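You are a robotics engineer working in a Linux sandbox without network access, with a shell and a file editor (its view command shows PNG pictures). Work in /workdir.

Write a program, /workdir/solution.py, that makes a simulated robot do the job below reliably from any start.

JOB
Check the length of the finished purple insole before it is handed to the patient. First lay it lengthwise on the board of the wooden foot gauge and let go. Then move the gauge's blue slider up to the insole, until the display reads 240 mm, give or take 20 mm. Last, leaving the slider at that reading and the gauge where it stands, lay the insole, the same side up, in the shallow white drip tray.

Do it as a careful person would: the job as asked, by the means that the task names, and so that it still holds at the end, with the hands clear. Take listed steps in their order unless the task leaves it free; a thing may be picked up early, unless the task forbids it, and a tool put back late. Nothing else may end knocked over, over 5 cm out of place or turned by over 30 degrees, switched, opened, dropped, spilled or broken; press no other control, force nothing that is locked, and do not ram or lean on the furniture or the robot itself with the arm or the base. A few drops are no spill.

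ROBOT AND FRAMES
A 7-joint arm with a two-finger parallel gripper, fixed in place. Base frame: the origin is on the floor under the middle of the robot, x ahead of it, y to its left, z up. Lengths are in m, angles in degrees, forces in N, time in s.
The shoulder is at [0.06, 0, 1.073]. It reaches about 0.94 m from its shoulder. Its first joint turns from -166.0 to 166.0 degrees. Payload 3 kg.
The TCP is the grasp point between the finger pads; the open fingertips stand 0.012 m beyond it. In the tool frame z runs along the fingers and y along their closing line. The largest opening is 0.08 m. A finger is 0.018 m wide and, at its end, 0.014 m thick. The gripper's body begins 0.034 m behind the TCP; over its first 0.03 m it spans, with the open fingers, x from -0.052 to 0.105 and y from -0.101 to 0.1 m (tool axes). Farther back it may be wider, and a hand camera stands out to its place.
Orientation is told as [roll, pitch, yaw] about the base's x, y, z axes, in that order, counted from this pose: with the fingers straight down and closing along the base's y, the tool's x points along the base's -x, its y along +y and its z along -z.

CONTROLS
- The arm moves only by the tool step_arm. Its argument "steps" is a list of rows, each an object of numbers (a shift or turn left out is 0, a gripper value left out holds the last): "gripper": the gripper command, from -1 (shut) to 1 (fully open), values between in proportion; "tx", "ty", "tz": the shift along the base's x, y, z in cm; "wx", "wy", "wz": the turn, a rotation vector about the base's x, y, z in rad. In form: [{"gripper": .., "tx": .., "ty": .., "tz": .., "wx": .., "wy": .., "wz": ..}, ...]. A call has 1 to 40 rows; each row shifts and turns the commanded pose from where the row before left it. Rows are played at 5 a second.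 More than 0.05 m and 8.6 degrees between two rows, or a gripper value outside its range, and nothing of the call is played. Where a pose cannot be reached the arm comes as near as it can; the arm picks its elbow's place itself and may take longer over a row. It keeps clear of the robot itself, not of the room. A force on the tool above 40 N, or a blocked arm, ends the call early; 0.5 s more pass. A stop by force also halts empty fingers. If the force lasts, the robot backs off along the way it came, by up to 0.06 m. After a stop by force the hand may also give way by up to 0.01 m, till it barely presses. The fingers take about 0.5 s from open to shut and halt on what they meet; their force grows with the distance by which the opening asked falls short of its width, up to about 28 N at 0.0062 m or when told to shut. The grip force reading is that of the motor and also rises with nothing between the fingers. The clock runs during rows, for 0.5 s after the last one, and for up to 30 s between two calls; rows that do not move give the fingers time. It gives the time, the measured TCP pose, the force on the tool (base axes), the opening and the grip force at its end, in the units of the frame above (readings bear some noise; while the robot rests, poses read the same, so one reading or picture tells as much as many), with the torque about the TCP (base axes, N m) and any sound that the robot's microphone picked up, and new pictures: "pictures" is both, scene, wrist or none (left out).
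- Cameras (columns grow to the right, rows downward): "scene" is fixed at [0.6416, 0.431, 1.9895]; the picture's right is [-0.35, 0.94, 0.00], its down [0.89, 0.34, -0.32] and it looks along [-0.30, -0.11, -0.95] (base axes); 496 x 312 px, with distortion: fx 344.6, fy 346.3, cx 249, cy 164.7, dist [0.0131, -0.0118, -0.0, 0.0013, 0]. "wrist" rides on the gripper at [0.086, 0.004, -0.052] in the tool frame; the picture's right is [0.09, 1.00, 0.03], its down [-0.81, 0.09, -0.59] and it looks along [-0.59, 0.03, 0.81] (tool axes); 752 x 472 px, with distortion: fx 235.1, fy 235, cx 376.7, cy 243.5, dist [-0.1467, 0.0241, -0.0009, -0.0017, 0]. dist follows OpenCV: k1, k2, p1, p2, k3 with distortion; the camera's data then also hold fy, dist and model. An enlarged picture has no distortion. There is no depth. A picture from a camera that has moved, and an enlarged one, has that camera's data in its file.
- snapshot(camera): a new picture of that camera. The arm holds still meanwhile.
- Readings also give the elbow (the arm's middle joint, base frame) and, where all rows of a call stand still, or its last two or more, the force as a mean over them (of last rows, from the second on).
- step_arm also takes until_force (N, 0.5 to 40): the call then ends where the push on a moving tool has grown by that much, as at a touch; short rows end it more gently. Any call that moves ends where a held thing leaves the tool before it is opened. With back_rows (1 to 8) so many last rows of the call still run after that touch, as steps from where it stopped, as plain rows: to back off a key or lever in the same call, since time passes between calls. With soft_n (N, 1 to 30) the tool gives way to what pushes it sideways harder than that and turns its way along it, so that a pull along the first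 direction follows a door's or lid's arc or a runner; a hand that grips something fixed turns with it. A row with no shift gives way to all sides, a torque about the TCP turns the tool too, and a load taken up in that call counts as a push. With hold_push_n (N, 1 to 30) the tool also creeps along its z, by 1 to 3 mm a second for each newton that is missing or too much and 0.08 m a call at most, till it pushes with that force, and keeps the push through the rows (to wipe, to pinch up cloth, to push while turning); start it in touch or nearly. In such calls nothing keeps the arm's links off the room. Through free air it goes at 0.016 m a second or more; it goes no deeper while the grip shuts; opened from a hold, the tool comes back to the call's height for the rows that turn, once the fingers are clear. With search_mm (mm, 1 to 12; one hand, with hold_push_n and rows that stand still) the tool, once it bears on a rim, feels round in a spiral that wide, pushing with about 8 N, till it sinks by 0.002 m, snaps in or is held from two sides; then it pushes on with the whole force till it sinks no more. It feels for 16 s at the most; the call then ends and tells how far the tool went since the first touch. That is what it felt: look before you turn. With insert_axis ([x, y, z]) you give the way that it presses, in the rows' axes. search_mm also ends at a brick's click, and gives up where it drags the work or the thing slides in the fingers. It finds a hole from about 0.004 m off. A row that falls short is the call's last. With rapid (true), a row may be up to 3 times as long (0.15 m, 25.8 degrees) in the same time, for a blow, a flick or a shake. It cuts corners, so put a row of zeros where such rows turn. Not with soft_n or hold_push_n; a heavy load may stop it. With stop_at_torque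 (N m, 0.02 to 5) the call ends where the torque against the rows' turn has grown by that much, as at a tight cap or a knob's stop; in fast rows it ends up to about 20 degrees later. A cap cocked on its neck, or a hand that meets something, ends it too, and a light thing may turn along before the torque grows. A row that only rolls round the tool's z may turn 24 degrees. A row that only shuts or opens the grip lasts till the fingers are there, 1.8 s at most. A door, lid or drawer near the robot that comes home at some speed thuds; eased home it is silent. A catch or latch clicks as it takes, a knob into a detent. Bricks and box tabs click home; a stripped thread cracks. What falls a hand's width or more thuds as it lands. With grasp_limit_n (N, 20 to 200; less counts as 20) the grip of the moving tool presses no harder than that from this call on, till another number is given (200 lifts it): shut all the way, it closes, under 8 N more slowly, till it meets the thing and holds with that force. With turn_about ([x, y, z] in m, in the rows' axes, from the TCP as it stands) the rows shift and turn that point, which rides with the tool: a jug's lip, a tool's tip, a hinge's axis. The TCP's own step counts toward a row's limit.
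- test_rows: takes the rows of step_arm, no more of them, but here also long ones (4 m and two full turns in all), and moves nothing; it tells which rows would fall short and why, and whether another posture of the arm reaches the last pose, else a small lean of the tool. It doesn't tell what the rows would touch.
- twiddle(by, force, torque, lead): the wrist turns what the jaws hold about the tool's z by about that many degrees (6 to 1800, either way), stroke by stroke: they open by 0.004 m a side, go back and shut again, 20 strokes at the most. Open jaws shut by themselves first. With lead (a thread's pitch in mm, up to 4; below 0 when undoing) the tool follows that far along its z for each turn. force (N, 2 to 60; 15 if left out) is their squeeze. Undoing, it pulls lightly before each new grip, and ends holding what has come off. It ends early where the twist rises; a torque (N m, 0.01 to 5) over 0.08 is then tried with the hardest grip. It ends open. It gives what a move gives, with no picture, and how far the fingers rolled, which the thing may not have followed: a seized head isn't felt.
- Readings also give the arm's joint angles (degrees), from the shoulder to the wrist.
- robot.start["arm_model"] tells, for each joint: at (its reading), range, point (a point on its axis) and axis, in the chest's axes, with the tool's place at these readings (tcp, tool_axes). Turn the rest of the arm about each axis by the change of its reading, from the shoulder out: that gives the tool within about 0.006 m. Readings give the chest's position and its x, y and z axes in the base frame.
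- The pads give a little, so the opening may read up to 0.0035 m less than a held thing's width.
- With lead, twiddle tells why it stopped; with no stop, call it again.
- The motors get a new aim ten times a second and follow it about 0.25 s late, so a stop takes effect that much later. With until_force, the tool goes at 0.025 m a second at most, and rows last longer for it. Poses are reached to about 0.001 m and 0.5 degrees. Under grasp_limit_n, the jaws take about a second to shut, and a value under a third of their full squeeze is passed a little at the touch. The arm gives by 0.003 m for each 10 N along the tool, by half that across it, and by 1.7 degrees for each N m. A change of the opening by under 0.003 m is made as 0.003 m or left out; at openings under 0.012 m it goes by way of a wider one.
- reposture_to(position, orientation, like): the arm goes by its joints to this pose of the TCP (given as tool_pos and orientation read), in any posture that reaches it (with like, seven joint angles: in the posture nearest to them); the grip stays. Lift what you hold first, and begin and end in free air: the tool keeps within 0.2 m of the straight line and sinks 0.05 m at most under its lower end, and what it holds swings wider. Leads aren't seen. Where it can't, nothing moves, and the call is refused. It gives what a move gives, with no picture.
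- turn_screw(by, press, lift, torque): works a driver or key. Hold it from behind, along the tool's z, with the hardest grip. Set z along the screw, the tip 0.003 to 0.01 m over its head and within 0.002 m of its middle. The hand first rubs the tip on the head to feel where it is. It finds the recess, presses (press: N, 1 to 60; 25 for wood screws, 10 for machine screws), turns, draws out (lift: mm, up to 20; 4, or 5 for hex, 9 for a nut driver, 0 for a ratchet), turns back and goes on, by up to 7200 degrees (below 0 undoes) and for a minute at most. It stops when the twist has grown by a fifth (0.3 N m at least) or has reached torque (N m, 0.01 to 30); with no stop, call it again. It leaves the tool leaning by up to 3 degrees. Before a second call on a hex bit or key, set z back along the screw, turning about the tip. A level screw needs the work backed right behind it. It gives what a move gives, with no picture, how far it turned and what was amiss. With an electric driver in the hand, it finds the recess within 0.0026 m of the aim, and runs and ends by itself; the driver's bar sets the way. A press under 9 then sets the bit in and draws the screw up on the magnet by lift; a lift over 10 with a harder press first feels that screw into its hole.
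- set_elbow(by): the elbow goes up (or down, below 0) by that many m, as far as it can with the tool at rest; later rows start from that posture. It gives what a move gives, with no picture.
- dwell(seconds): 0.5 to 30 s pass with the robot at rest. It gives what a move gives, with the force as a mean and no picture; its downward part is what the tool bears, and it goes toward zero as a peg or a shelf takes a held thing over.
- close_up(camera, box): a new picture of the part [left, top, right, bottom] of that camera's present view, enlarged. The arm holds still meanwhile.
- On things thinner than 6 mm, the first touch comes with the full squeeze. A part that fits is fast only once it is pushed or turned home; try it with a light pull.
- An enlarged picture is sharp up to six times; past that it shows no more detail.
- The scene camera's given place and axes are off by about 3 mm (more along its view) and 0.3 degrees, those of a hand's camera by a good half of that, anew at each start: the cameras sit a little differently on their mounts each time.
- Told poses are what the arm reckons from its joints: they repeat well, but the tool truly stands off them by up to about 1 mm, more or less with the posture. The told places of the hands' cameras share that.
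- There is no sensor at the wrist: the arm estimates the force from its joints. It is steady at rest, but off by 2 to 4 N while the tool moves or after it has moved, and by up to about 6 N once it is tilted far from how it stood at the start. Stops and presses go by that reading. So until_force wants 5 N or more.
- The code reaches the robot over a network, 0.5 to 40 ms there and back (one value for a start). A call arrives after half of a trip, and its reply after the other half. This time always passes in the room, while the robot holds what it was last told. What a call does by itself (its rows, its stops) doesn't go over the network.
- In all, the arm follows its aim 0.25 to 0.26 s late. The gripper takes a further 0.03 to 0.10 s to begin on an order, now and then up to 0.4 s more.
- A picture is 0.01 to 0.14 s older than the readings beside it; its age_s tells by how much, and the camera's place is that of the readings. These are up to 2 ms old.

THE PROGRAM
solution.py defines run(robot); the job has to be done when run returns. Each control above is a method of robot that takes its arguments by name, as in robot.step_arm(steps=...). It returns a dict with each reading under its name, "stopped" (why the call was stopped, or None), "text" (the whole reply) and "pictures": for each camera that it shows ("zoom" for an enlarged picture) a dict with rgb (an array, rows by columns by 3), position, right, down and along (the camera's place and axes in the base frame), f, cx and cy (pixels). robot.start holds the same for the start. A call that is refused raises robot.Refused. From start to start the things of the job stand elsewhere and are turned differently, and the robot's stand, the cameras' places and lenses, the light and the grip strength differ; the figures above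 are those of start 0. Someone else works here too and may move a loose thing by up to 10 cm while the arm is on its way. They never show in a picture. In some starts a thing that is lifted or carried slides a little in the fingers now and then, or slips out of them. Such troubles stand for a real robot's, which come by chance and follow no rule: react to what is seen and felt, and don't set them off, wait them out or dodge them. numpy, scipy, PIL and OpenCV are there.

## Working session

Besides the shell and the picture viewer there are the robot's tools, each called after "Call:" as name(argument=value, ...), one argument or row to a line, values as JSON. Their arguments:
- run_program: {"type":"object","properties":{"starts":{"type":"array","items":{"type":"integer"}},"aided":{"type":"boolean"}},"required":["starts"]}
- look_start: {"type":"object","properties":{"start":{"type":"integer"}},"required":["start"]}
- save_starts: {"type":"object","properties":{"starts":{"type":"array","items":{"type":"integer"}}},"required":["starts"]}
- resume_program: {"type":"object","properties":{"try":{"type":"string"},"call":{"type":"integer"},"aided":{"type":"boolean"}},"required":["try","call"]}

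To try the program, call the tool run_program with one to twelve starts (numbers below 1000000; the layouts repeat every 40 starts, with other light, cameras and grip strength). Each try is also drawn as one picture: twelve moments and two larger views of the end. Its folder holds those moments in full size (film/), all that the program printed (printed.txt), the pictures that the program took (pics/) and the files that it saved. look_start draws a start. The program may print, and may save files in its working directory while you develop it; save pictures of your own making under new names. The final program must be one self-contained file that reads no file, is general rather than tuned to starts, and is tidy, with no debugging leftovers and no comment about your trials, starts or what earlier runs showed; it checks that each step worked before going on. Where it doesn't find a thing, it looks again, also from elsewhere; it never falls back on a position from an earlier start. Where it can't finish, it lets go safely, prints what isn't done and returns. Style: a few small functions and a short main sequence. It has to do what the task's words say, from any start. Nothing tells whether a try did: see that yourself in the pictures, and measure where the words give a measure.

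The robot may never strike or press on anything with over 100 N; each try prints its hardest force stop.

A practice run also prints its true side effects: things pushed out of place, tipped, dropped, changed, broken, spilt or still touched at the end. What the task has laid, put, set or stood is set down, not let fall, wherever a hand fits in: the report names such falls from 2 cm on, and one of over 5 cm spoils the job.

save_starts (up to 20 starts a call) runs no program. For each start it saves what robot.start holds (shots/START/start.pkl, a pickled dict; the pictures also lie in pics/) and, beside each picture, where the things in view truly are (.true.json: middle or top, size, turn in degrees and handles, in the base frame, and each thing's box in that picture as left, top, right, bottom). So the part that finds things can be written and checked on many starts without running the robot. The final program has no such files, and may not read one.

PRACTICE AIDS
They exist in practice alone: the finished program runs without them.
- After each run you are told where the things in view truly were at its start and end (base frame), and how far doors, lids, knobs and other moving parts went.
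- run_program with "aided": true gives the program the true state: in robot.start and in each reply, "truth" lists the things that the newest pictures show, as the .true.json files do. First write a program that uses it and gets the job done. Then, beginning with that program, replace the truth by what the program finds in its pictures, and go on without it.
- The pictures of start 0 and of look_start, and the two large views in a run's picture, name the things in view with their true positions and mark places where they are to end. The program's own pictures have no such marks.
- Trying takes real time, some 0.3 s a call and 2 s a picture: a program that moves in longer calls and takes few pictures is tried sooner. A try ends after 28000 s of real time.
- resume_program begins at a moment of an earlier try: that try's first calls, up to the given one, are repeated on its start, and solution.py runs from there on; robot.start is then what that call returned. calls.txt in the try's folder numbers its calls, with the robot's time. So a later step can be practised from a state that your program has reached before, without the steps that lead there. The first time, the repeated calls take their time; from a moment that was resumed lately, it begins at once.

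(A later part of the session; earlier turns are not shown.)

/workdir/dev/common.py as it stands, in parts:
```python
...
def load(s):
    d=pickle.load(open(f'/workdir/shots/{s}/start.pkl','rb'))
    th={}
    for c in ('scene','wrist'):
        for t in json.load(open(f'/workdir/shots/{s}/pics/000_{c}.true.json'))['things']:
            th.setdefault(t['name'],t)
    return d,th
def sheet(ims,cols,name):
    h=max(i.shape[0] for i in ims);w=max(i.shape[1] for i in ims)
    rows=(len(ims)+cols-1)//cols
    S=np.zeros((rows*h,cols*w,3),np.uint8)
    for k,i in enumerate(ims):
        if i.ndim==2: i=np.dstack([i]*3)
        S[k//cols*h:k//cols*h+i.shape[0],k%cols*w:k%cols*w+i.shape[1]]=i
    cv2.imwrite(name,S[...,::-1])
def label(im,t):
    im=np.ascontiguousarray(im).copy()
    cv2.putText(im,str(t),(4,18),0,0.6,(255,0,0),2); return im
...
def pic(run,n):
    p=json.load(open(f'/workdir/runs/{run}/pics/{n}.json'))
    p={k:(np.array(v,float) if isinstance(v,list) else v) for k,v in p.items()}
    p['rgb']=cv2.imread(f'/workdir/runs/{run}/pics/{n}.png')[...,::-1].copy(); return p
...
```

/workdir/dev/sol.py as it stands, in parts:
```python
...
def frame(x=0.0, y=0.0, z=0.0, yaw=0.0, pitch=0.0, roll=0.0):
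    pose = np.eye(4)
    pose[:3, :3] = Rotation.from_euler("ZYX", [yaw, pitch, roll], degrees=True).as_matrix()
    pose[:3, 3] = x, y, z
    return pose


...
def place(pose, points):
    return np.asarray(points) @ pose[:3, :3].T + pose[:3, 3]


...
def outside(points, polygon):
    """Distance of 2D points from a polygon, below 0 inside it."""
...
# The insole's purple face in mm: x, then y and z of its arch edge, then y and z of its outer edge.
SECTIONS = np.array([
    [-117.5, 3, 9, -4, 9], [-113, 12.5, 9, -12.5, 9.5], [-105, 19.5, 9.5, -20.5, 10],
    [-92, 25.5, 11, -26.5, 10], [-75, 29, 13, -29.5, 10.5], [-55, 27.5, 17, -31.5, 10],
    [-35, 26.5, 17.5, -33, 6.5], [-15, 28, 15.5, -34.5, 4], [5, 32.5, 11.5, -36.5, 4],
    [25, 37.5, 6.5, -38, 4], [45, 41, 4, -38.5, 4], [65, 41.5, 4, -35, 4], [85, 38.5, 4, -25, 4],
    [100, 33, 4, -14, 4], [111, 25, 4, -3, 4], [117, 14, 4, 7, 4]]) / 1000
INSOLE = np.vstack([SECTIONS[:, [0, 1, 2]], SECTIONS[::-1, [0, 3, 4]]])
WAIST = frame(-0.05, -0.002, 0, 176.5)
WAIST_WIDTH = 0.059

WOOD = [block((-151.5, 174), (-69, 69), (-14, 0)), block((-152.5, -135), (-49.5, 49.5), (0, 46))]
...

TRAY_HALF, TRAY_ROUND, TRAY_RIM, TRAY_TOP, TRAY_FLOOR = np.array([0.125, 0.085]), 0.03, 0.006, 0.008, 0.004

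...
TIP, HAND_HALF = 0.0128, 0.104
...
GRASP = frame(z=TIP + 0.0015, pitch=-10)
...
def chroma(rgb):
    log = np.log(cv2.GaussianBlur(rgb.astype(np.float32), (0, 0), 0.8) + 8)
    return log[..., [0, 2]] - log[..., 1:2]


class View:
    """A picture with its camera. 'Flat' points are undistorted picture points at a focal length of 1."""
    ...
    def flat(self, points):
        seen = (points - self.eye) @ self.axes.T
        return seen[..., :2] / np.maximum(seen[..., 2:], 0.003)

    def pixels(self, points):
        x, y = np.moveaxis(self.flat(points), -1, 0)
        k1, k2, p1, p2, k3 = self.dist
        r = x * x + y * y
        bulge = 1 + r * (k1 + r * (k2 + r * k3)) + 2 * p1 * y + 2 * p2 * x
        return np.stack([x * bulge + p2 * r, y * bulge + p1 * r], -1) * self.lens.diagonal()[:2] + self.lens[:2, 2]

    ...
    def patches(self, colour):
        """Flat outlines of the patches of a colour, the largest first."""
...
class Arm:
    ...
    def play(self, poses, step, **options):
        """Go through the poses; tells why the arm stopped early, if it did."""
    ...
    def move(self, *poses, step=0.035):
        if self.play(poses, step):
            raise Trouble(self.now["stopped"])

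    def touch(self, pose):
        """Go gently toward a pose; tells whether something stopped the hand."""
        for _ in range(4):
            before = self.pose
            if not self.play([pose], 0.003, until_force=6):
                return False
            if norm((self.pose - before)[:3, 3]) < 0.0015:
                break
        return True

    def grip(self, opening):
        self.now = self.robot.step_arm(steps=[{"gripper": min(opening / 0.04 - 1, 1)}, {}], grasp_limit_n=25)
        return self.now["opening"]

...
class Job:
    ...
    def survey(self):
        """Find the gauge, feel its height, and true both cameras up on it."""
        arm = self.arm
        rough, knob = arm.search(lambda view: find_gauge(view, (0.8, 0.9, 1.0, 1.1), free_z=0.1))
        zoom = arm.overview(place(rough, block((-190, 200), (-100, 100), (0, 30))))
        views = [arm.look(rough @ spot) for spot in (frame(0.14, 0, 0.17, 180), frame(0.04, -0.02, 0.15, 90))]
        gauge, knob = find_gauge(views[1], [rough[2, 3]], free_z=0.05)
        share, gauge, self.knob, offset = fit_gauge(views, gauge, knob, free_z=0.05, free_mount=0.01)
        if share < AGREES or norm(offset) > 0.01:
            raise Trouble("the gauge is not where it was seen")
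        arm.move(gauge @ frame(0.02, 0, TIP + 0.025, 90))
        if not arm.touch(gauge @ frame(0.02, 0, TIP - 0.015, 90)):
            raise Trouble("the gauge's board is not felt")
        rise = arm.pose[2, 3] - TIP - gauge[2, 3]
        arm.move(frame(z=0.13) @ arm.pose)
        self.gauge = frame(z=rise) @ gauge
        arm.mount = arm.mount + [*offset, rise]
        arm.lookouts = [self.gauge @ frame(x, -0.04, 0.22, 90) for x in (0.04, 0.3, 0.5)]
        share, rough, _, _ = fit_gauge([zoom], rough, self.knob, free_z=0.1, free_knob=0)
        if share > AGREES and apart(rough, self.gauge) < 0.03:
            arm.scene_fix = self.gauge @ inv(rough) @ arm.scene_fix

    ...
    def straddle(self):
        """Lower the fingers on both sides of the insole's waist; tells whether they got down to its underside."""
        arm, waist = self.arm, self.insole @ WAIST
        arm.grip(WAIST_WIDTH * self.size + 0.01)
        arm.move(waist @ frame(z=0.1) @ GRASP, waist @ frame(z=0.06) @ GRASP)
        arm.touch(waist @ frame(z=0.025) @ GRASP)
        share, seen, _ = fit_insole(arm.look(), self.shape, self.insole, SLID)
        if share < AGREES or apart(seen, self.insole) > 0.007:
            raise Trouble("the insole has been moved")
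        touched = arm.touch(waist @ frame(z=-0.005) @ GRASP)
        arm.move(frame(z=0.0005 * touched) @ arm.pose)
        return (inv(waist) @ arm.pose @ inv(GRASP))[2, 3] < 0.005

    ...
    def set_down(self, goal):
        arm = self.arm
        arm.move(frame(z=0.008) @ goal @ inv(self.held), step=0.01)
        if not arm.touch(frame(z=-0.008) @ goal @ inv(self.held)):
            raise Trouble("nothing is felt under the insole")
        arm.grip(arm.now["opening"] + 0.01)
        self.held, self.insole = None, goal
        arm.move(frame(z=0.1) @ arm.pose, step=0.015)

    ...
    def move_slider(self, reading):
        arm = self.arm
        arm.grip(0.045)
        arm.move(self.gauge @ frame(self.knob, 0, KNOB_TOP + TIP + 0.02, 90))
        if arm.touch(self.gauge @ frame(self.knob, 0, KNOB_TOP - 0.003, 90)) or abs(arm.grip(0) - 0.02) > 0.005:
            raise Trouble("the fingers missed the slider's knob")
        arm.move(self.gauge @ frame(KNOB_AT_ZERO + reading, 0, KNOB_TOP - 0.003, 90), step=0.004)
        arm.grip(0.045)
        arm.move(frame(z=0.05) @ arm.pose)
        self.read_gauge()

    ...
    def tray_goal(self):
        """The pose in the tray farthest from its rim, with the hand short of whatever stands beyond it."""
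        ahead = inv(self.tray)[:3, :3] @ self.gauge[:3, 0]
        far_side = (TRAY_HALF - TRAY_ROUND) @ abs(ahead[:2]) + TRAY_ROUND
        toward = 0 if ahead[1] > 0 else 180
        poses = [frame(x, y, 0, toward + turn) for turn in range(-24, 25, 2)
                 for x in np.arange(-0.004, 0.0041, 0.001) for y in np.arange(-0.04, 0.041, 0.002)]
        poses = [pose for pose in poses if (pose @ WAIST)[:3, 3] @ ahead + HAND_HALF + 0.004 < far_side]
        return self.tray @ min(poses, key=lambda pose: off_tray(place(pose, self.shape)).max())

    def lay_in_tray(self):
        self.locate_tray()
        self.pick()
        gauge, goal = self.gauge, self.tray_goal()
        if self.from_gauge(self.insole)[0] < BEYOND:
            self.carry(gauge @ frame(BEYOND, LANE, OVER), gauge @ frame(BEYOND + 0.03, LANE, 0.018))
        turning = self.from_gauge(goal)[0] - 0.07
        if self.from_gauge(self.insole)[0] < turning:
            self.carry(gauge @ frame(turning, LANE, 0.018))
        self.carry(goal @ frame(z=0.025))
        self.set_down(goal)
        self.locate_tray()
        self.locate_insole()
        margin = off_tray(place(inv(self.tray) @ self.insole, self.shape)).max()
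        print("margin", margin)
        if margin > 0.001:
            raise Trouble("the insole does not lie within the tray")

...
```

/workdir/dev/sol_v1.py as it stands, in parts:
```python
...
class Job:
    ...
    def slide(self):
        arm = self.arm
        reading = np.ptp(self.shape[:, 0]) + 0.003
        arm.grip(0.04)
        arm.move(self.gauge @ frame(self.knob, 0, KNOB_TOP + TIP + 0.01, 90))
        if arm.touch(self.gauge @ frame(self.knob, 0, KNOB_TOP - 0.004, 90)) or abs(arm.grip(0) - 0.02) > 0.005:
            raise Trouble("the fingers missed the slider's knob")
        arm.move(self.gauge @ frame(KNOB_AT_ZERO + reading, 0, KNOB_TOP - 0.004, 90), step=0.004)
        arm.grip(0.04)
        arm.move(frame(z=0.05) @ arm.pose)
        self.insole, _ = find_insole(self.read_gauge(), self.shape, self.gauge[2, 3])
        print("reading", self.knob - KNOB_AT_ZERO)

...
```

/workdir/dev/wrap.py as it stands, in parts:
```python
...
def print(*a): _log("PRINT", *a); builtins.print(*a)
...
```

View /workdir/runs/008_start1/film.png

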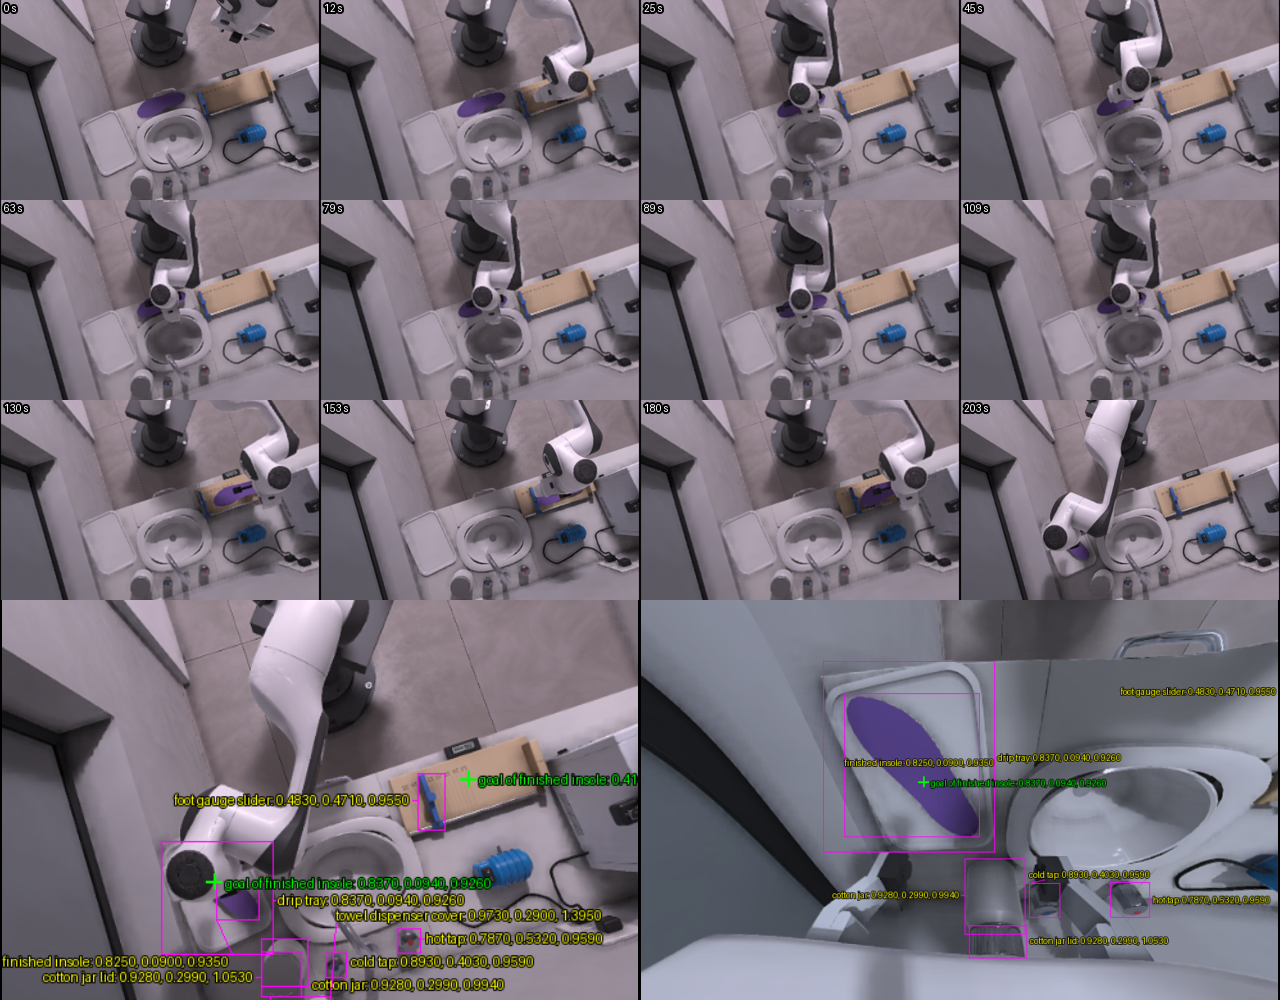

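```bash
cd /workdir && grep -h -i "40 N\|above" runs/008_start1/calls.txt runs/008_start12/calls.txt | head; head -5 runs/008_start1/calls.txt | cut -c1-250; for s in 1 12; do grep "stopped" runs/008_start$s/log.txt | sed 's/.*stopped in row [0-9]*//' | sort | uniq -c; done;  dev/lg 008_start12 | grep -B7 "left the tool; the commanded pose is $" | sed 's/ tray .*//'; dev/lg 008_start12 | sed -n '/>> lay_in_tray/,$p' | sed 's/ gauge .*read/ read/'
```

```text
1 0.1 s snapshot
2 0.8 s close_up
3 5.2 s step_arm
4 6.0 s step_arm
5 9.1 s step_arm
      5 : the force on the tool changed by as much as was ask 
     14 : the force on the tool changed by as much as was aske 
      1 : the force on the tool passed its limit at 40 N (the 
      1 : the held thing left the tool; the commanded pose is  
      3 : the held thing left the tool; the commanded pose is now the measured one
      6 : the force on the tool changed by as much as was ask 
     15 : the force on the tool changed by as much as was aske 
      1 : the force on the tool passed its limit at 40 N (the  
      2 : the held thing left the tool; the commanded pose is  
      6 : the held thing left the tool; the commanded pose is now the measured one
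 #37 t=60.9 [289.8 -65. 1. 175.4 -10.1 0.4] op 0.0619 F [-0.7, -1.0, 0.6] 
>> carry
 #38 t=62.0 [288.3 -57.7 25.3 175.3 -10.1 0.5] op 0.0619 F [-0.1, -0.6, -0.1] 
 #39 t=62.7 [288.2 -57.6 25.2 175.3 -10.1 0.5] op 0.0619 F [-0.2, -0.6, 0.0] 
 TRUE ins [336.9 -58.2 10.3 0.7] tilt 0
 == fit_insole 0.74 [334.7 -61.9 10.8 -1.1 -0.6 3.3] 1.0
>> carry
 #40 t=64.0 [288.8 -25.9 31.2 175.3 -10.3 3.8] op 0.0 F [0.1, -2.5, 0.8] stopped in row 4: the held thing left the tool; the commanded pose is 
--
 == fit_insole 0.79 [328.5 -39.4 14.4 -2.8 -1.1 10.5] 1.0
>> carry
 #56 t=88.7 [285.7 -27.9 37.2 174.9 -9.4 2.6] op 0.0617 F [-1.5, -0.9, -0.2] 
 #57 t=89.5 [285.7 -27.8 37.3 174.8 -9.4 2.6] op 0.0617 F [-1.5, -0.9, -0.2] 
 TRUE ins [336.8 -28.3 19.3 0.7] tilt 3
 == fit_insole 0.8 [329.1 -31.5 19.4 -0.8 -0.3 0.5] 1.0
>> carry
 #58 t=90.9 [239.9 -24.3 82.7 175. -9.1 3.1] op 0.0503 F [0.8, -2.1, 0.4] stopped in row 5: the held thing left the tool; the commanded pose is 
>> lay_in_tray
>> locate_tray
 #118 snapshot
 TRUE ins [-15. 7.1 0.3 0.7] tilt 0 tray [631.8 43.8 -10. 88.7] read 237.8
 == match_tray 0.53 [626. 40.3 -5.7 89.6 0. 0. ]
 == match_tray 0.74 [626. 39.3 -5.7 89.1 0. 0. ]
 #119 t=185.7 [566.2 20.8 150.2 89.4 -0.2 -0.2] op 0.0447 F [0.1, -1.9, 2.0] 
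 #120 t=186.4 [566.2 20.6 150.2 89.4 -0.2 -0.2] op 0.0447 F [0.0, -1.9, 2.0] 
 TRUE ins [-15. 7.1 0.3 0.7] tilt 0 tray [631.8 43.8 -10. 88.7] read 237.8
 == match_tray 0.58 [629. 39.3 -5.7 89.1 0. 0. ]
 == match_tray 0.98 [627. 40.3 -5.7 88.1 0. 0. ]
>> pick
>> locate_insole
 #121 t=191.5 [ 38.7 -12. 150.1 89.8 0. 0. ] op 0.0447 F [-0.8, -1.6, 0.8] 
 #122 t=192.9 [ 38.7 -12. 150.1 89.8 0.1 -0. ] op 0.0447 F [-0.3, -1.4, 0.9] 
 TRUE ins [-15. 7.1 0.3 0.7] tilt 0 tray [631.8 43.8 -10. 88.7] read 237.8
 == fit_insole 0.62 [-40.2 -27.1 60.8 165.7 22.2 15.5] 1.0
 == fit_insole 0.94 [-14.8 6.4 3.5 -0.6 -1.1 -2.2] 1.0
 == fit_insole 0.93 [-14.2 7.5 1.6 -0.2 0. 0. ] 1.0
>> straddle
 #123 t=194.3 [ 38. -12.9 150. 89.8 0. 0. ] op 0.0686 F [0.2, -0.9, -0.5] 
 #124 t=197.8 [-63.4 6.4 77.1 176.6 -10. -0.2] op 0.0686 F [-1.2, -1.2, 3.1] 
 #125 t=200.9 [-64.9 4.9 39.4 176. -10. -0.1] op 0.0686 F [-0.7, -0.8, 2.8] touch 
 #126 t=201.7 [-64.9 5. 39.6 176. -10. -0.1] op 0.0686 F [-0.7, -0.9, 2.7] 
 TRUE ins [-15. 7.1 0.3 0.7] tilt 0 tray [631.8 43.8 -10. 88.7] read 237.8
 == fit_insole 0.74 [-10. 5.2 1.6 0.3 0. 0. ] 1.0
 #127 t=204.6 [-63.2 6.6 14.7 176.3 -10.1 0.2] op 0.0686 F [0.7, -1.5, 1.4] touch stopped in row 10
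 #128 t=205.5 [-63.5 6.4 14.7 176.4 -10.1 -0.1] op 0.0686 F [-0.3, 0.0, 0.9] touch stopped in row 2
 #129 t=206.2 [-63.9 5.9 14.5 176.4 -10.1 0. ] op 0.0686 F [-0.7, -0.5, 0.1] 
 #130 t=207.9 [-63.8 5.8 15. 176.4 -10.1 0.1] op 0.062 F [-0.3, -0.4, 1.5] 
>> carry
 #131 t=209.8 [-65.9 14.9 78.4 176.4 -10.1 0. ] op 0.062 F [0.5, -2.0, -1.6] 
 #132 t=210.5 [-65.9 15. 78. 176.4 -10.1 0.1] op 0.062 F [0.5, -2.1, -1.7] 
 TRUE ins [-17. 15.8 63.3 1.7] tilt 0 tray [631.8 43.8 -10. 88.7] read 237.8
 == fit_insole 0.73 [-25.3 12.2 63.1 -0. -0.8 2.4] 1.0
>> tray_goal
>> carry
 #133 t=215.3 [298.5 -26.3 33.5 175.7 -10.5 2.5] op 0.062 F [-1.4, -0.8, 1.1] 
 #134 t=216.0 [298.5 -26.3 33.7 175.7 -10.5 2.5] op 0.062 F [-1.2, -1.4, 0.8] 
 TRUE ins [346.9 -26.4 18.3 1.7] tilt 2 tray [631.8 43.8 -10. 88.7] read 237.8
 == fit_insole 0.77 [341.1 -29.7 18.6 -0. -0.2 -0.1] 1.0
>> carry
 #135 t=218.8 [510.2 -26. 33.9 175.3 -10.8 2.4] op 0.062 F [-2.4, -0.1, 0.9] 
 #136 t=219.5 [510.2 -26. 33.7 175.2 -10.9 2.5] op 0.062 F [-2.6, -1.3, 1.1] 
 TRUE ins [558.6 -26.1 18.3 0.7] tilt 2 tray [631.8 43.8 -10. 88.7] read 237.8
 == fit_insole 0.8 [552.4 -29.5 18. -0.7 0.3 0. ] 1.0
>> carry
 #137 t=222.2 [610.7 79.3 30.7 108.1 -10.9 2.3] op 0.062 F [-0.6, 0.1, -0.2] 
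 #138 t=222.9 [609.7 79.4 30.8 108.2 -10.8 2.3] op 0.062 F [-1.3, -0.4, 1.0] 
 TRUE ins [628.1 34.2 14.3 -66.3] tilt 2 tray [631.8 43.8 -10. 88.7] read 237.8
 == fit_insole 0.8 [622.6 39.1 15. -67.7 0.4 -0.2] 1.0
>> set_down
 #139 t=223.9 [610.5 78.5 13.7 107.7 -10.4 2.1] op 0.062 F [-1.0, 0.3, 2.1] 
 #140 t=225.7 [610.7 78.9 6.1 108.3 -10.4 2. ] op 0.062 F [-0.3, -0.7, 2.0] touch stopped in row 6
 #141 t=226.7 [610.3 79. 6.1 108.3 -10.4 2. ] op 0.0619 F [0.2, -0.7, 3.4] touch stopped in row 3
 #142 t=227.8 [610.1 78.8 6.2 108.3 -10.4 1.9] op 0.072 F [-0.3, -0.8, 1.8] 
 #143 t=229.8 [609.5 78.7 106.2 108.3 -10.4 2. ] op 0.072 F [-0.1, -1.0, -0.9] 
>> locate_tray
 #144 t=231.1 [567.9 20.2 149.5 89.2 0.1 -0.3] op 0.072 F [0.2, -0.3, 0.6] 
 #145 t=231.8 [568.1 20.5 149.7 89.4 0.2 -0.2] op 0.072 F [0.3, 0.4, 1.2] 
 TRUE ins [630.1 33.3 -9.7 -65.3] tilt 0 tray [634.1 45.7 -10. 89.7] read 237.8
 == match_tray 0.54 [630. 40.2 -5.7 88.1 0. 0. ]
 == match_tray 0.84 [629. 41.2 -5.7 89.1 0. 0. ]
>> locate_insole
 #146 t=233.0 [561.6 18.9 150.5 89.4 -0.2 0.1] op 0.072 F [-0.3, -1.8, 0.5] 
 #147 t=233.8 [561.7 18.8 150.4 89.4 -0.2 0.1] op 0.072 F [-0.5, -1.7, 0.7] 
 TRUE ins [630.1 33.3 -9.7 -65.3] tilt 0 tray [634.1 45.7 -10. 89.7] read 237.8
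 == fit_insole 0.66 [586.4 32.7 65.7 96.6 25. 22.1] 1.0
 == fit_insole 0.94 [629.5 31.8 -8.6 -66.8 -0.3 -1.1] 1.0
 == fit_insole 0.94 [630.1 32. -9.6 -66.7 0. 0. ] 1.0
PRINT margin -0.012251967625857476
PRINT Done.
```

```bash
cd /workdir && for s in 1 12; do grep -B6 -A4 "passed its limit" runs/008_start$s/log.txt | sed 's/ tray .*//; s/  */ /g' | cut -c1-220; done; for s in 1 5 12; do dev/lg 008_start$s | grep -E "survey mount|match_tray|TRUE.*tray" | grep -A1 -E "survey mount|match_tray" | sed 's/TRUE.* tray/T/; s/ gauge.*//' | head -10; done
```

```text
 #6 t=9.8 [ 37.5 -10.3 147.7 90. 0.1 0. ] op 0.0799 F [1.2, -1.5, -1.0] j4/7 98.5 11.0 
 TRUE ins [339.4 -57.3 -13.7 0.1] tilt 0
 == fit_gauge 0.8 [ 2. 1.9 -0.7 -0.4 0. 0. ] read 290.0 [0. 0.] 0.2s
 == fit_gauge 0.8 [ 2. 1.9 -0.7 -0.4 0. 0. ] read 290.0 [0. 0.] 0.1s
 == fit_gauge 0.8 [-0.9 0.3 -0.8 -0.4 0. 0. ] read 290.0 [-1.6 2.9] 0.4s
 #7 t=11.9 [18.8 -0.2 37.3 89.6 0.1 0.1] op 0.0799 F [0.6, 0.3, 0.3] j4/7 103.1 10.0 
 #8 t=14.5 [19.6 -0.3 13.3 89.6 0.1 0. ] op 0.0799 F [-0.3, 0.9, 2.7] j4/7 104.2 9.5 touch stopped in row 11: the force on the tool passed its limit at 40 N (the 
 #9 t=15.6 [19.6 -0.1 13.3 89.6 0.1 0. ] op 0.0799 F [-1.0, 0.0, 2.8] j4/7 104.1 9.6 touch stopped in row 3: the force on the tool changed by as much as was aske 
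 #10 t=16.9 [ 19.7 -0. 143.5 89.6 0.1 0. ] op 0.0799 F [-0.6, 0.2, -0.8] j4/7 95.2 12.3 
 == fit_gauge 0.83 [-0.9 10.6 0.4 -0.4 0. 0. ] read 290.0 [0. 0.] 0.1s
 == survey mount [-1.6 2.9 1.3] [-0.9 0.3 0.5 -0.4 0. 0. ] 1.7s
 #124 t=197.8 [-63.4 6.4 77.1 176.6 -10. -0.2] op 0.0686 F [-1.2, -1.2, 3.1] j4/7 112.9 -57.8 
 #125 t=200.9 [-64.9 4.9 39.4 176. -10. -0.1] op 0.0686 F [-0.7, -0.8, 2.8] j4/7 115.0 -58.0 touch 
 #126 t=201.7 [-64.9 5. 39.6 176. -10. -0.1] op 0.0686 F [-0.7, -0.9, 2.7] j4/7 115.0 -58.0 
 TRUE ins [-15. 7.1 0.3 0.7] tilt 0
 == fit_insole 0.74 [-10. 5.2 1.6 0.3 0. 0. ] 1.0 0.0s
 #127 t=204.6 [-63.2 6.6 14.7 176.3 -10.1 0.2] op 0.0686 F [0.7, -1.5, 1.4] j4/7 115.6 -60.5 touch stopped in row 10: the force on the tool changed by as much as was ask 
 #128 t=205.5 [-63.5 6.4 14.7 176.4 -10.1 -0.1] op 0.0686 F [-0.3, 0.0, 0.9] j4/7 115.8 -60.3 touch stopped in row 2: the force on the tool passed its limit at 40 N (the 
 #129 t=206.2 [-63.9 5.9 14.5 176.4 -10.1 0. ] op 0.0686 F [-0.7, -0.5, 0.1] j4/7 115.7 -60.3 
 #130 t=207.9 [-63.8 5.8 15. 176.4 -10.1 0.1] op 0.062 F [-0.3, -0.4, 1.5] j4/7 115.7 -60.3 
>> carry
 #131 t=209.8 [-65.9 14.9 78.4 176.4 -10.1 0. ] op 0.062 F [0.5, -2.0, -1.6] j4/7 110.8 -58.2 
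 == survey mount [-1.6 2.9 1.3] [-0.9 0.3 0.5 -0.4 0. 0. ]
 T [618.2 32.7 -10. 97.1]
--
 == match_tray 0.74 [613.6 26.2 -5.5 95.3 0. 0. ]
 == match_tray 1.14 [614.6 26.3 -5.5 96.8 0. 0. ]
 T [618.2 32.7 -10. 97.1]
 == match_tray 0.74 [614.2 29.3 -5.5 96.8 0. 0. ]
 == match_tray 0.98 [613.3 28.1 -5.5 96.8 0. 0. ]
 T [618.2 32.7 -10. 97.1]
--
 == survey mount [-0.6 3.1 1.4] [-0.5 -0. -0.1 0.1 0. 0. ]
 T [612. 49.6 -10. 90.2]
--
 == match_tray 0.64 [602.1 46.4 -6.1 89.7 0. 0. ]
 == match_tray 0.92 [603.1 45.3 -6.1 89.7 0. 0. ]
 T [612. 49.6 -10. 90.2]
 == match_tray 0.71 [606.1 45.3 -6.1 89.7 0. 0. ]
 == match_tray 1.02 [606.1 46.3 -6.1 90.2 0. 0. ]
 T [612. 49.6 -10. 90.2]
--
 == survey mount [1.8 1.6 1.5] [-0.6 1.5 0.3 -0.4 0. 0. ]
 T [631.8 43.8 -10. 88.7]
--
 == match_tray 0.53 [626. 40.3 -5.7 89.6 0. 0. ]
 == match_tray 0.74 [626. 39.3 -5.7 89.1 0. 0. ]
 T [631.8 43.8 -10. 88.7]
 == match_tray 0.58 [629. 39.3 -5.7 89.1 0. 0. ]
 == match_tray 0.98 [627. 40.3 -5.7 88.1 0. 0. ]
 T [631.8 43.8 -10. 88.7]
--
```

```bash
cd /workdir/dev && cat > data.py <<'E'
import glob,os
from common import *
from sol import *
np.set_printoptions(precision=1,suppress=True,linewidth=200)
def views(run,want=lambda stack,cam:True):
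    L=pickle.load(open(f'/workdir/runs/{run}/log.pkl','rb'))
    names=sorted(os.path.basename(f)[:-4] for f in glob.glob(f'/workdir/runs/{run}/pics/*.png'))[2:]
    casts={c:np.median(chroma(pic(run,'000_'+c)['rgb']),axis=(0,1)) for c in('wrist','scene')}
    assert len(names)==len(L['calls']),(len(names),len(L['calls']))
    for name,(n,call,truth,pos,ori,stack,pics) in zip(names,L['calls']):
        cam=name[4:]
        if not want(stack,cam): continue
        p=dict(pics[cam]); p['rgb']=pic(run,name)['rgb']
        if cam=='wrist':
            H=frame(*pos,*ori[::-1]); v=View(p,casts['wrist'],frame(*H[:3,:3]@L['mount']),ori[2]); v.hand=H
        else: v=View(p,casts['scene'],L['fix'])
        v.T={t['name']:t for t in truth or []}; v.n=n; v.name=name; v.stack=stack; v.G=L['G']; v.gauge=L['gauge']; v.run=run
        yield v
def top(v,P,xr,yr,res):
    xs=np.arange(*xr,res); ys=np.arange(yr[1],yr[0],-res)
    m=v.pixels(place(P,np.stack(np.broadcast_arrays(xs,ys[:,None],0),-1))).astype(np.float32)
    return cv2.remap(v.rgb,m,None,cv2.INTER_CUBIC)
E
cat > t5.py <<'E'
from data import *
ims=[]
for r in ('008_start1','008_start5'):
    for v in list(views(r,lambda s,c:'locate_tray' in s and c=='wrist'))[:1]:
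        M=v.T['drip mat']; P=frame(*M['top'],M['yaw'])@frame(z=.004); print(v.T.get('drip tray'))
        im=top(v,P,(-.15,.15),(-.11,.11),.0004).astype(float); im=np.clip((im/np.median(im)-1)*300+150,0,255).astype(np.uint8)
        for x in(-.13,-.12,.12,.13): cv2.line(im,(int((x+.15)/.0004),265),(int((x+.15)/.0004),285),(255,0,0),1)
        for x in(-.09,-.08,.08,.09): cv2.line(im,(365,int((x+.11)/.0004)),(385,int((x+.11)/.0004)),(255,0,0),1)
        ims.append(im)
sheet(ims,2,'a.png')
E
python t5.py
```

```text
{'name': 'drip tray', 'centre': [0.832, 0.094, 0.926], 'size': [0.25, 0.17, 0.008], 'yaw': 47.0, 'tilt': 0, 'foot_top_z': [0.922, 0.93]}
{'name': 'drip tray', 'centre': [0.751, 0.199, 0.929], 'size': [0.25, 0.17, 0.008], 'yaw': 49.0, 'tilt': 0, 'foot_top_z': [0.925, 0.933]}
```

View /workdir/dev/a.png

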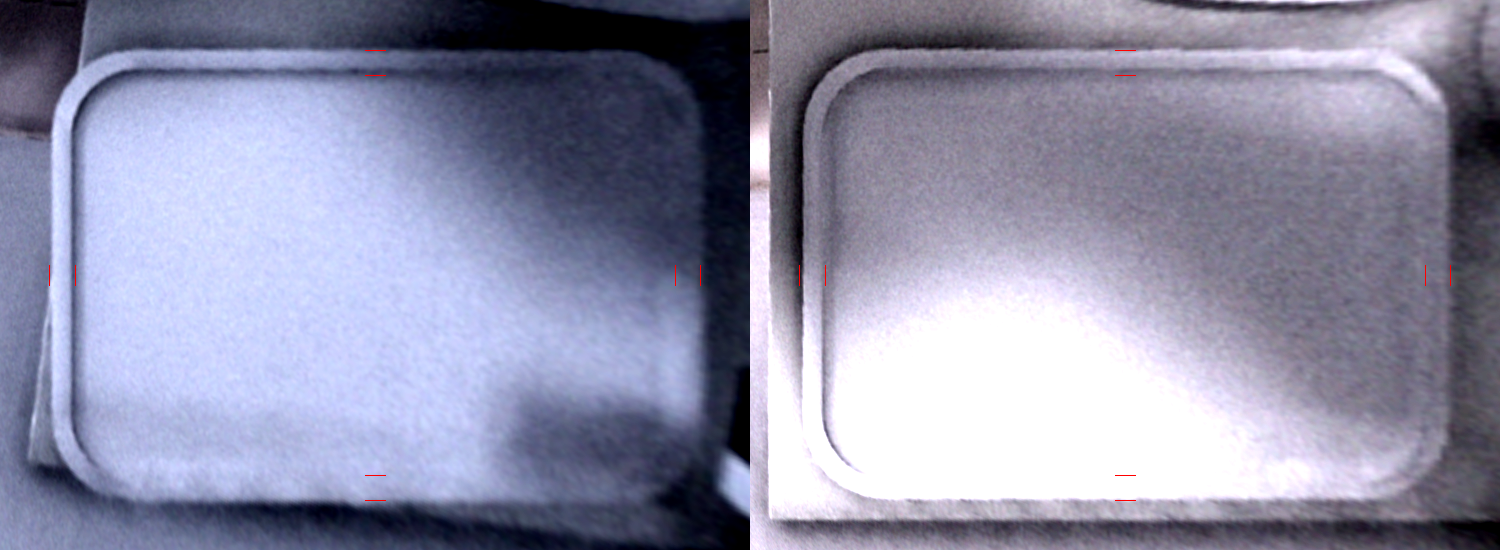

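```bash
cd /workdir/dev && cat > t6.py <<'E'
from data import *
import sys
ims=[]
V=list(views('008_start1',lambda s,c:c=='wrist'))
for v in V:
    if v.n in(29,33,39,86):
        I=v.T['finished insole']; P=frame(*I['centre'][:2],I['foot_top_z'][0],I['yaw']-.7)
        im=v.rgb.copy()
        for sh,c in((INSOLE,(255,255,0)),(INSOLE*[1,1,0],(0,255,0))):
            d=np.vstack([np.linspace(a,b,6) for a,b in zip(sh,np.roll(sh,-1,0))]); X=place(P,d); ok=norm(v.flat(X),axis=1)<2
            for x in v.pixels(X[ok]): cv2.circle(im,tuple(x.round().astype(int).tolist()),0 if v.n in(29,86) else 1,c,-1)
        if v.n in(29,86):
            c=v.pixels(P[:3,3]); k=2.8; im=cv2.warpAffine(im,np.array([[k,0,376-k*c[0]],[0,k,236-k*c[1]]]),(752,472))
        ims.append(label(im,v.n))
sheet(ims,2,'a.png')
E
python t6.py
```

```text
(no output)
```

View /workdir/dev/a.png

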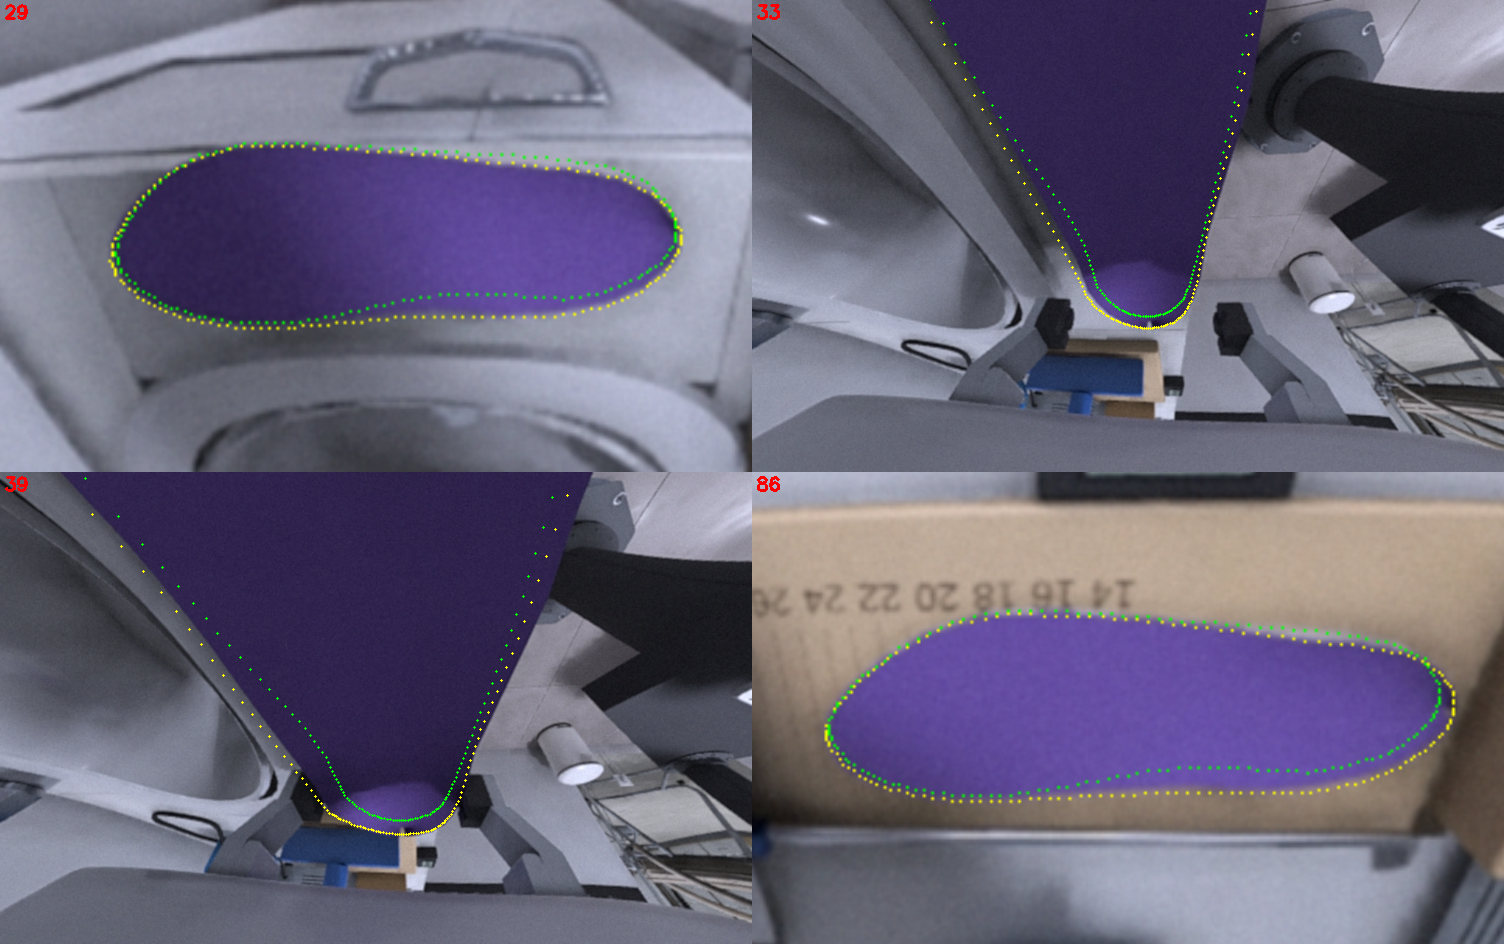

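```bash
cd /workdir/dev && cat > cal2.py <<'E'
from data import *
import sys
from scipy.sparse import lil_matrix
runs=sys.argv[1:]
D=[];groups={}
for ri,r in enumerate(runs):
    for v in views(r,lambda s,c:c=='wrist' and ('locate_insole' in s or 'straddle' in s or s[-2:]==['pick','carry'])):
        I=v.T.get('finished insole')
        if not I or I['tilt']!=0 or I['foot_top_z'][1]-I['foot_top_z'][0]>.0185: continue
        P=frame(*I['centre'][:2],I['centre'][2]-.0087,I['yaw'])
        g=groups.setdefault((r,*I['centre'],I['yaw']),len(groups))
        w=v.patches('purple')[0][::2]
        if 'carry' in v.stack:
            tips=v.flat(place(v.hand,[[0,.03,0],[0,-.03,0]])); w=w[norm(w[:,None]-tips,axis=2).min(1)>.14]
        D.append((ri,g,v,P,w))
print(len(D),len(groups))
n=len(INSOLE); NM=2*n+3; NR=6*len(runs)
def model(x):
    M=INSOLE.copy(); M[:,1]+=x[:n]/1000; M[:,2]+=x[n:2*n]/1000; M[[0,-1],0]+=x[2*n]/1000; M[[n//2-1,n//2],0]+=x[2*n+1]/1000; return M
def res(x,parts=False):
    M=model(x); z=M[:,2]*1000; out=[np.r_[np.diff(np.r_[z,z[:2]],2)*.3,x[:2*n+2]*.1,x[NM:NM+NR]*np.tile([2,2,2,6,6,6],len(runs)),x[NM+NR:]*np.tile([2,2,2,3],len(groups))]]
    for ri,g,v,P,w in D:
        c=x[NM+6*ri:][:6]; d=x[NM+NR+4*g:][:4]
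        C=v.hand.copy(); C[:3,3]=v.eye
        Q=C@frame(*c[:3]/1000,*c[3:])@inv(C)@P@frame(*d[:3]/1000,d[3])
        r=v.lens[0,0]*outside(w,v.flat(place(Q,M)))-x[2*n+2]
        out.append(r if parts else np.sign(r)*np.sqrt(np.log1p(r*r))*.5)
    return out if parts else np.concatenate(out)
x=np.zeros(NM+NR+4*len(groups)); o=res(x,True); S=lil_matrix((sum(map(len,o)),len(x)),dtype=int); k=len(o[0]); S[:3*n+2,:NM]=1
for i in range(NR+4*len(groups)): S[3*n+2+i,NM+i]=1
for (ri,g,*_),r in zip(D,o[1:]):
    S[k:k+len(r),:NM]=1; S[k:k+len(r),NM+6*ri:NM+6*ri+6]=1; S[k:k+len(r),NM+NR+4*g:NM+NR+4*g+4]=1; k+=len(r)
from scipy.optimize._numdiff import approx_derivative
x=least_squares(res,x,jac=lambda x:approx_derivative(res,x,method='2-point',abs_step=1e-4,sparsity=S).toarray(),max_nfev=30).x
M=model(x)*1000; print(np.c_[M[:n//2],M[n//2:][::-1,1:]].round(1).tolist()); print('bias',x[2*n+2]); print(x[NM:NM+NR].reshape(-1,6).round(2).tolist()); G=x[NM+NR:].reshape(-1,4); print(G.mean(0),G.std(0))
print([(d[2].stack[-1][:3],round(float(np.median(abs(r))),2)) for d,r in zip(D,res(x,True)[1:])][:40])
E
time python cal2.py 008_start1 008_start5 008_start12
```

```text
43 27
[[-115.9, 4.5, 9.6, -5.5, 9.1], [-113.0, 9.5, 10.4, -10.6, 9.5], [-105.0, 18.2, 10.4, -19.2, 9.6], [-92.0, 25.1, 10.6, -25.8, 9.5], [-75.0, 28.3, 11.9, -29.3, 9.7], [-55.0, 28.0, 15.6, -31.2, 9.9], [-35.0, 25.5, 16.7, -32.8, 5.5], [-15.0, 26.9, 14.6, -35.0, 3.8], [5.0, 31.3, 10.5, -37.4, 4.1], [25.0, 35.8, 6.4, -40.1, 4.5], [45.0, 38.7, 5.0, -40.1, 4.4], [65.0, 39.8, 4.6, -37.2, 5.6], [85.0, 36.8, 4.2, -27.6, 4.1], [100.0, 32.0, 4.2, -17.3, 3.7], [111.0, 25.6, 4.0, -7.3, 3.7], [117.9, 14.6, 3.8, 4.2, 3.7]]
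bias -0.39730467061011693
[[0.33, 0.5, 0.22, -0.0, -0.11, 0.14], [0.11, -0.0, -0.42, 0.3, -0.17, -0.02], [0.14, 0.62, 0.45, -0.23, -0.22, 0.1]]
[ 0. -0. -0.  0.] [0.1 0.3 0.2 0.2]
[('loc', 0.29), ('str', 0.4), ('loc', 0.22), ('str', 0.24), ('car', 0.32), ('loc', 0.29), ('str', 0.38), ('loc', 0.22), ('str', 0.21), ('car', 0.29), ('loc', 0.23), ('loc', 0.16), ('loc', 0.17), ('str', 0.32), ('car', 0.37), ('loc', 0.18), ('loc', 0.35), ('str', 0.39), ('loc', 0.32), ('str', 0.32), ('car', 0.33), ('loc', 0.19), ('loc', 0.52), ('loc', 0.4), ('str', 0.37), ('car', 0.38), ('loc', 0.2), ('loc', 0.26), ('str', 0.34), ('loc', 0.17), ('str', 0.26), ('car', 0.27), ('loc', 0.31), ('str', 0.43), ('loc', 0.21), ('str', 0.19), ('car', 0.34), ('loc', 0.17), ('loc', 0.21), ('loc', 0.2)]
real	0m22.899s
user	0m26.913s
sys	0m0.332s
```

```bash
cd /workdir/dev && cat > ed.py <<'E'
def edit(*pairs,f='/workdir/dev/sol.py'):
    s=open(f).read()
    for a,b in zip(pairs[::2],pairs[1::2]):
        assert s.count(a)>=1,a
        s=s.replace(a,b)
    open(f,'w').write(s)
def between(a,b,new,f='/workdir/dev/sol.py'):
    s=open(f).read(); i=s.index(a); j=s.index(b,i) if b else len(s); open(f,'w').write(s[:i]+new+s[j:])
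E
python - <<'E'
from ed import *
between("SECTIONS = ","WOOD = ",'''SECTIONS = np.array([
    [-116.5, 4, 9.5, -5, 9], [-113, 10, 10, -11, 9.5], [-105, 18.2, 10.4, -19.2, 9.6],
    [-92, 25.1, 10.6, -25.8, 9.5], [-75, 28.3, 12, -29.3, 9.7], [-55, 28, 15.6, -31.2, 9.9],
    [-35, 25.5, 16.7, -32.8, 5.5], [-15, 26.9, 14.6, -35, 4], [5, 31.3, 10.5, -37.4, 4],
    [25, 35.8, 6.4, -40, 4.5], [45, 38.7, 5, -40, 4.5], [65, 39.6, 4.5, -37, 4.5], [85, 36.8, 4, -27.5, 4],
    [100, 32, 4, -17.3, 4], [111, 25.5, 4, -7, 4], [117.5, 14.5, 4, 4, 4]]) / 1000
INSOLE = np.vstack([SECTIONS[:, [0, 1, 2]], SECTIONS[::-1, [0, 3, 4]]])
WAIST, WAIST_WIDTH = frame(-0.05, 0.0005, 0, 175), 0.062

''')
edit("np.array([0.125, 0.085]), 0.03, 0.006,","np.array([0.1295, 0.0895]), 0.034, 0.008,",
"HAND_HALF + 0.004 < far_side","HAND_HALF + TRAY_RIM < far_side",
"if margin > 0.001:","if margin > -TRAY_RIM / 2:",
"def touch(self, pose):","def touch(self, pose, step=0.0014):","self.play([pose], 0.003, until_force=6)","self.play([pose], step, until_force=6)",
"< 0.0015:\n                break","< 0.001:\n                break",
"arm.touch(waist @ frame(z=0.025) @ GRASP)","arm.touch(waist @ frame(z=0.02) @ GRASP, step=0.004)",
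"WAIST_WIDTH * self.size + 0.01","WAIST_WIDTH * self.size + 0.008",
"        arm.grip(arm.now[\"opening\"] + 0.01)\n        self.held,","        arm.move(frame(z=0.001) @ arm.pose)\n        arm.grip(arm.now[\"opening\"] + 0.01)\n        self.held,",
"TIP + 0.025, 90))","TIP + 0.015, 90), step=0.02)",
"KNOB_TOP + TIP + 0.02, 90","KNOB_TOP + TIP + 0.01, 90",
)
E
cat > sm.py <<'E'
import sys,re,glob
for d in sorted(glob.glob(f'/workdir/runs/{sys.argv[1]}_*'),key=lambda d:int(d.split('start')[1])):
    L=open(d+'/log.txt').read().split('\n'); n=0; o=[]
    for l in L:
        m=re.match(r' +#(\d+)',l)
        if m: n=m[1]
        if l.startswith('PRINT'): o.append(f"#{n} "+l[6:].replace('; the commanded pose is now the measured one','').replace('stopped in row','r')[:70])
        if 'passed its limit' in l and m: o.append(f"#{n} FORCE")
        if l.startswith('>> ease_out'): o.append(f"#{n} ease")
    print(d.split('/')[-1],' | '.join(o))
E
cd ..; cat dev/sol.py dev/wrap.py > solution.py; python -c "import solution"
```

```text
(no output)
```

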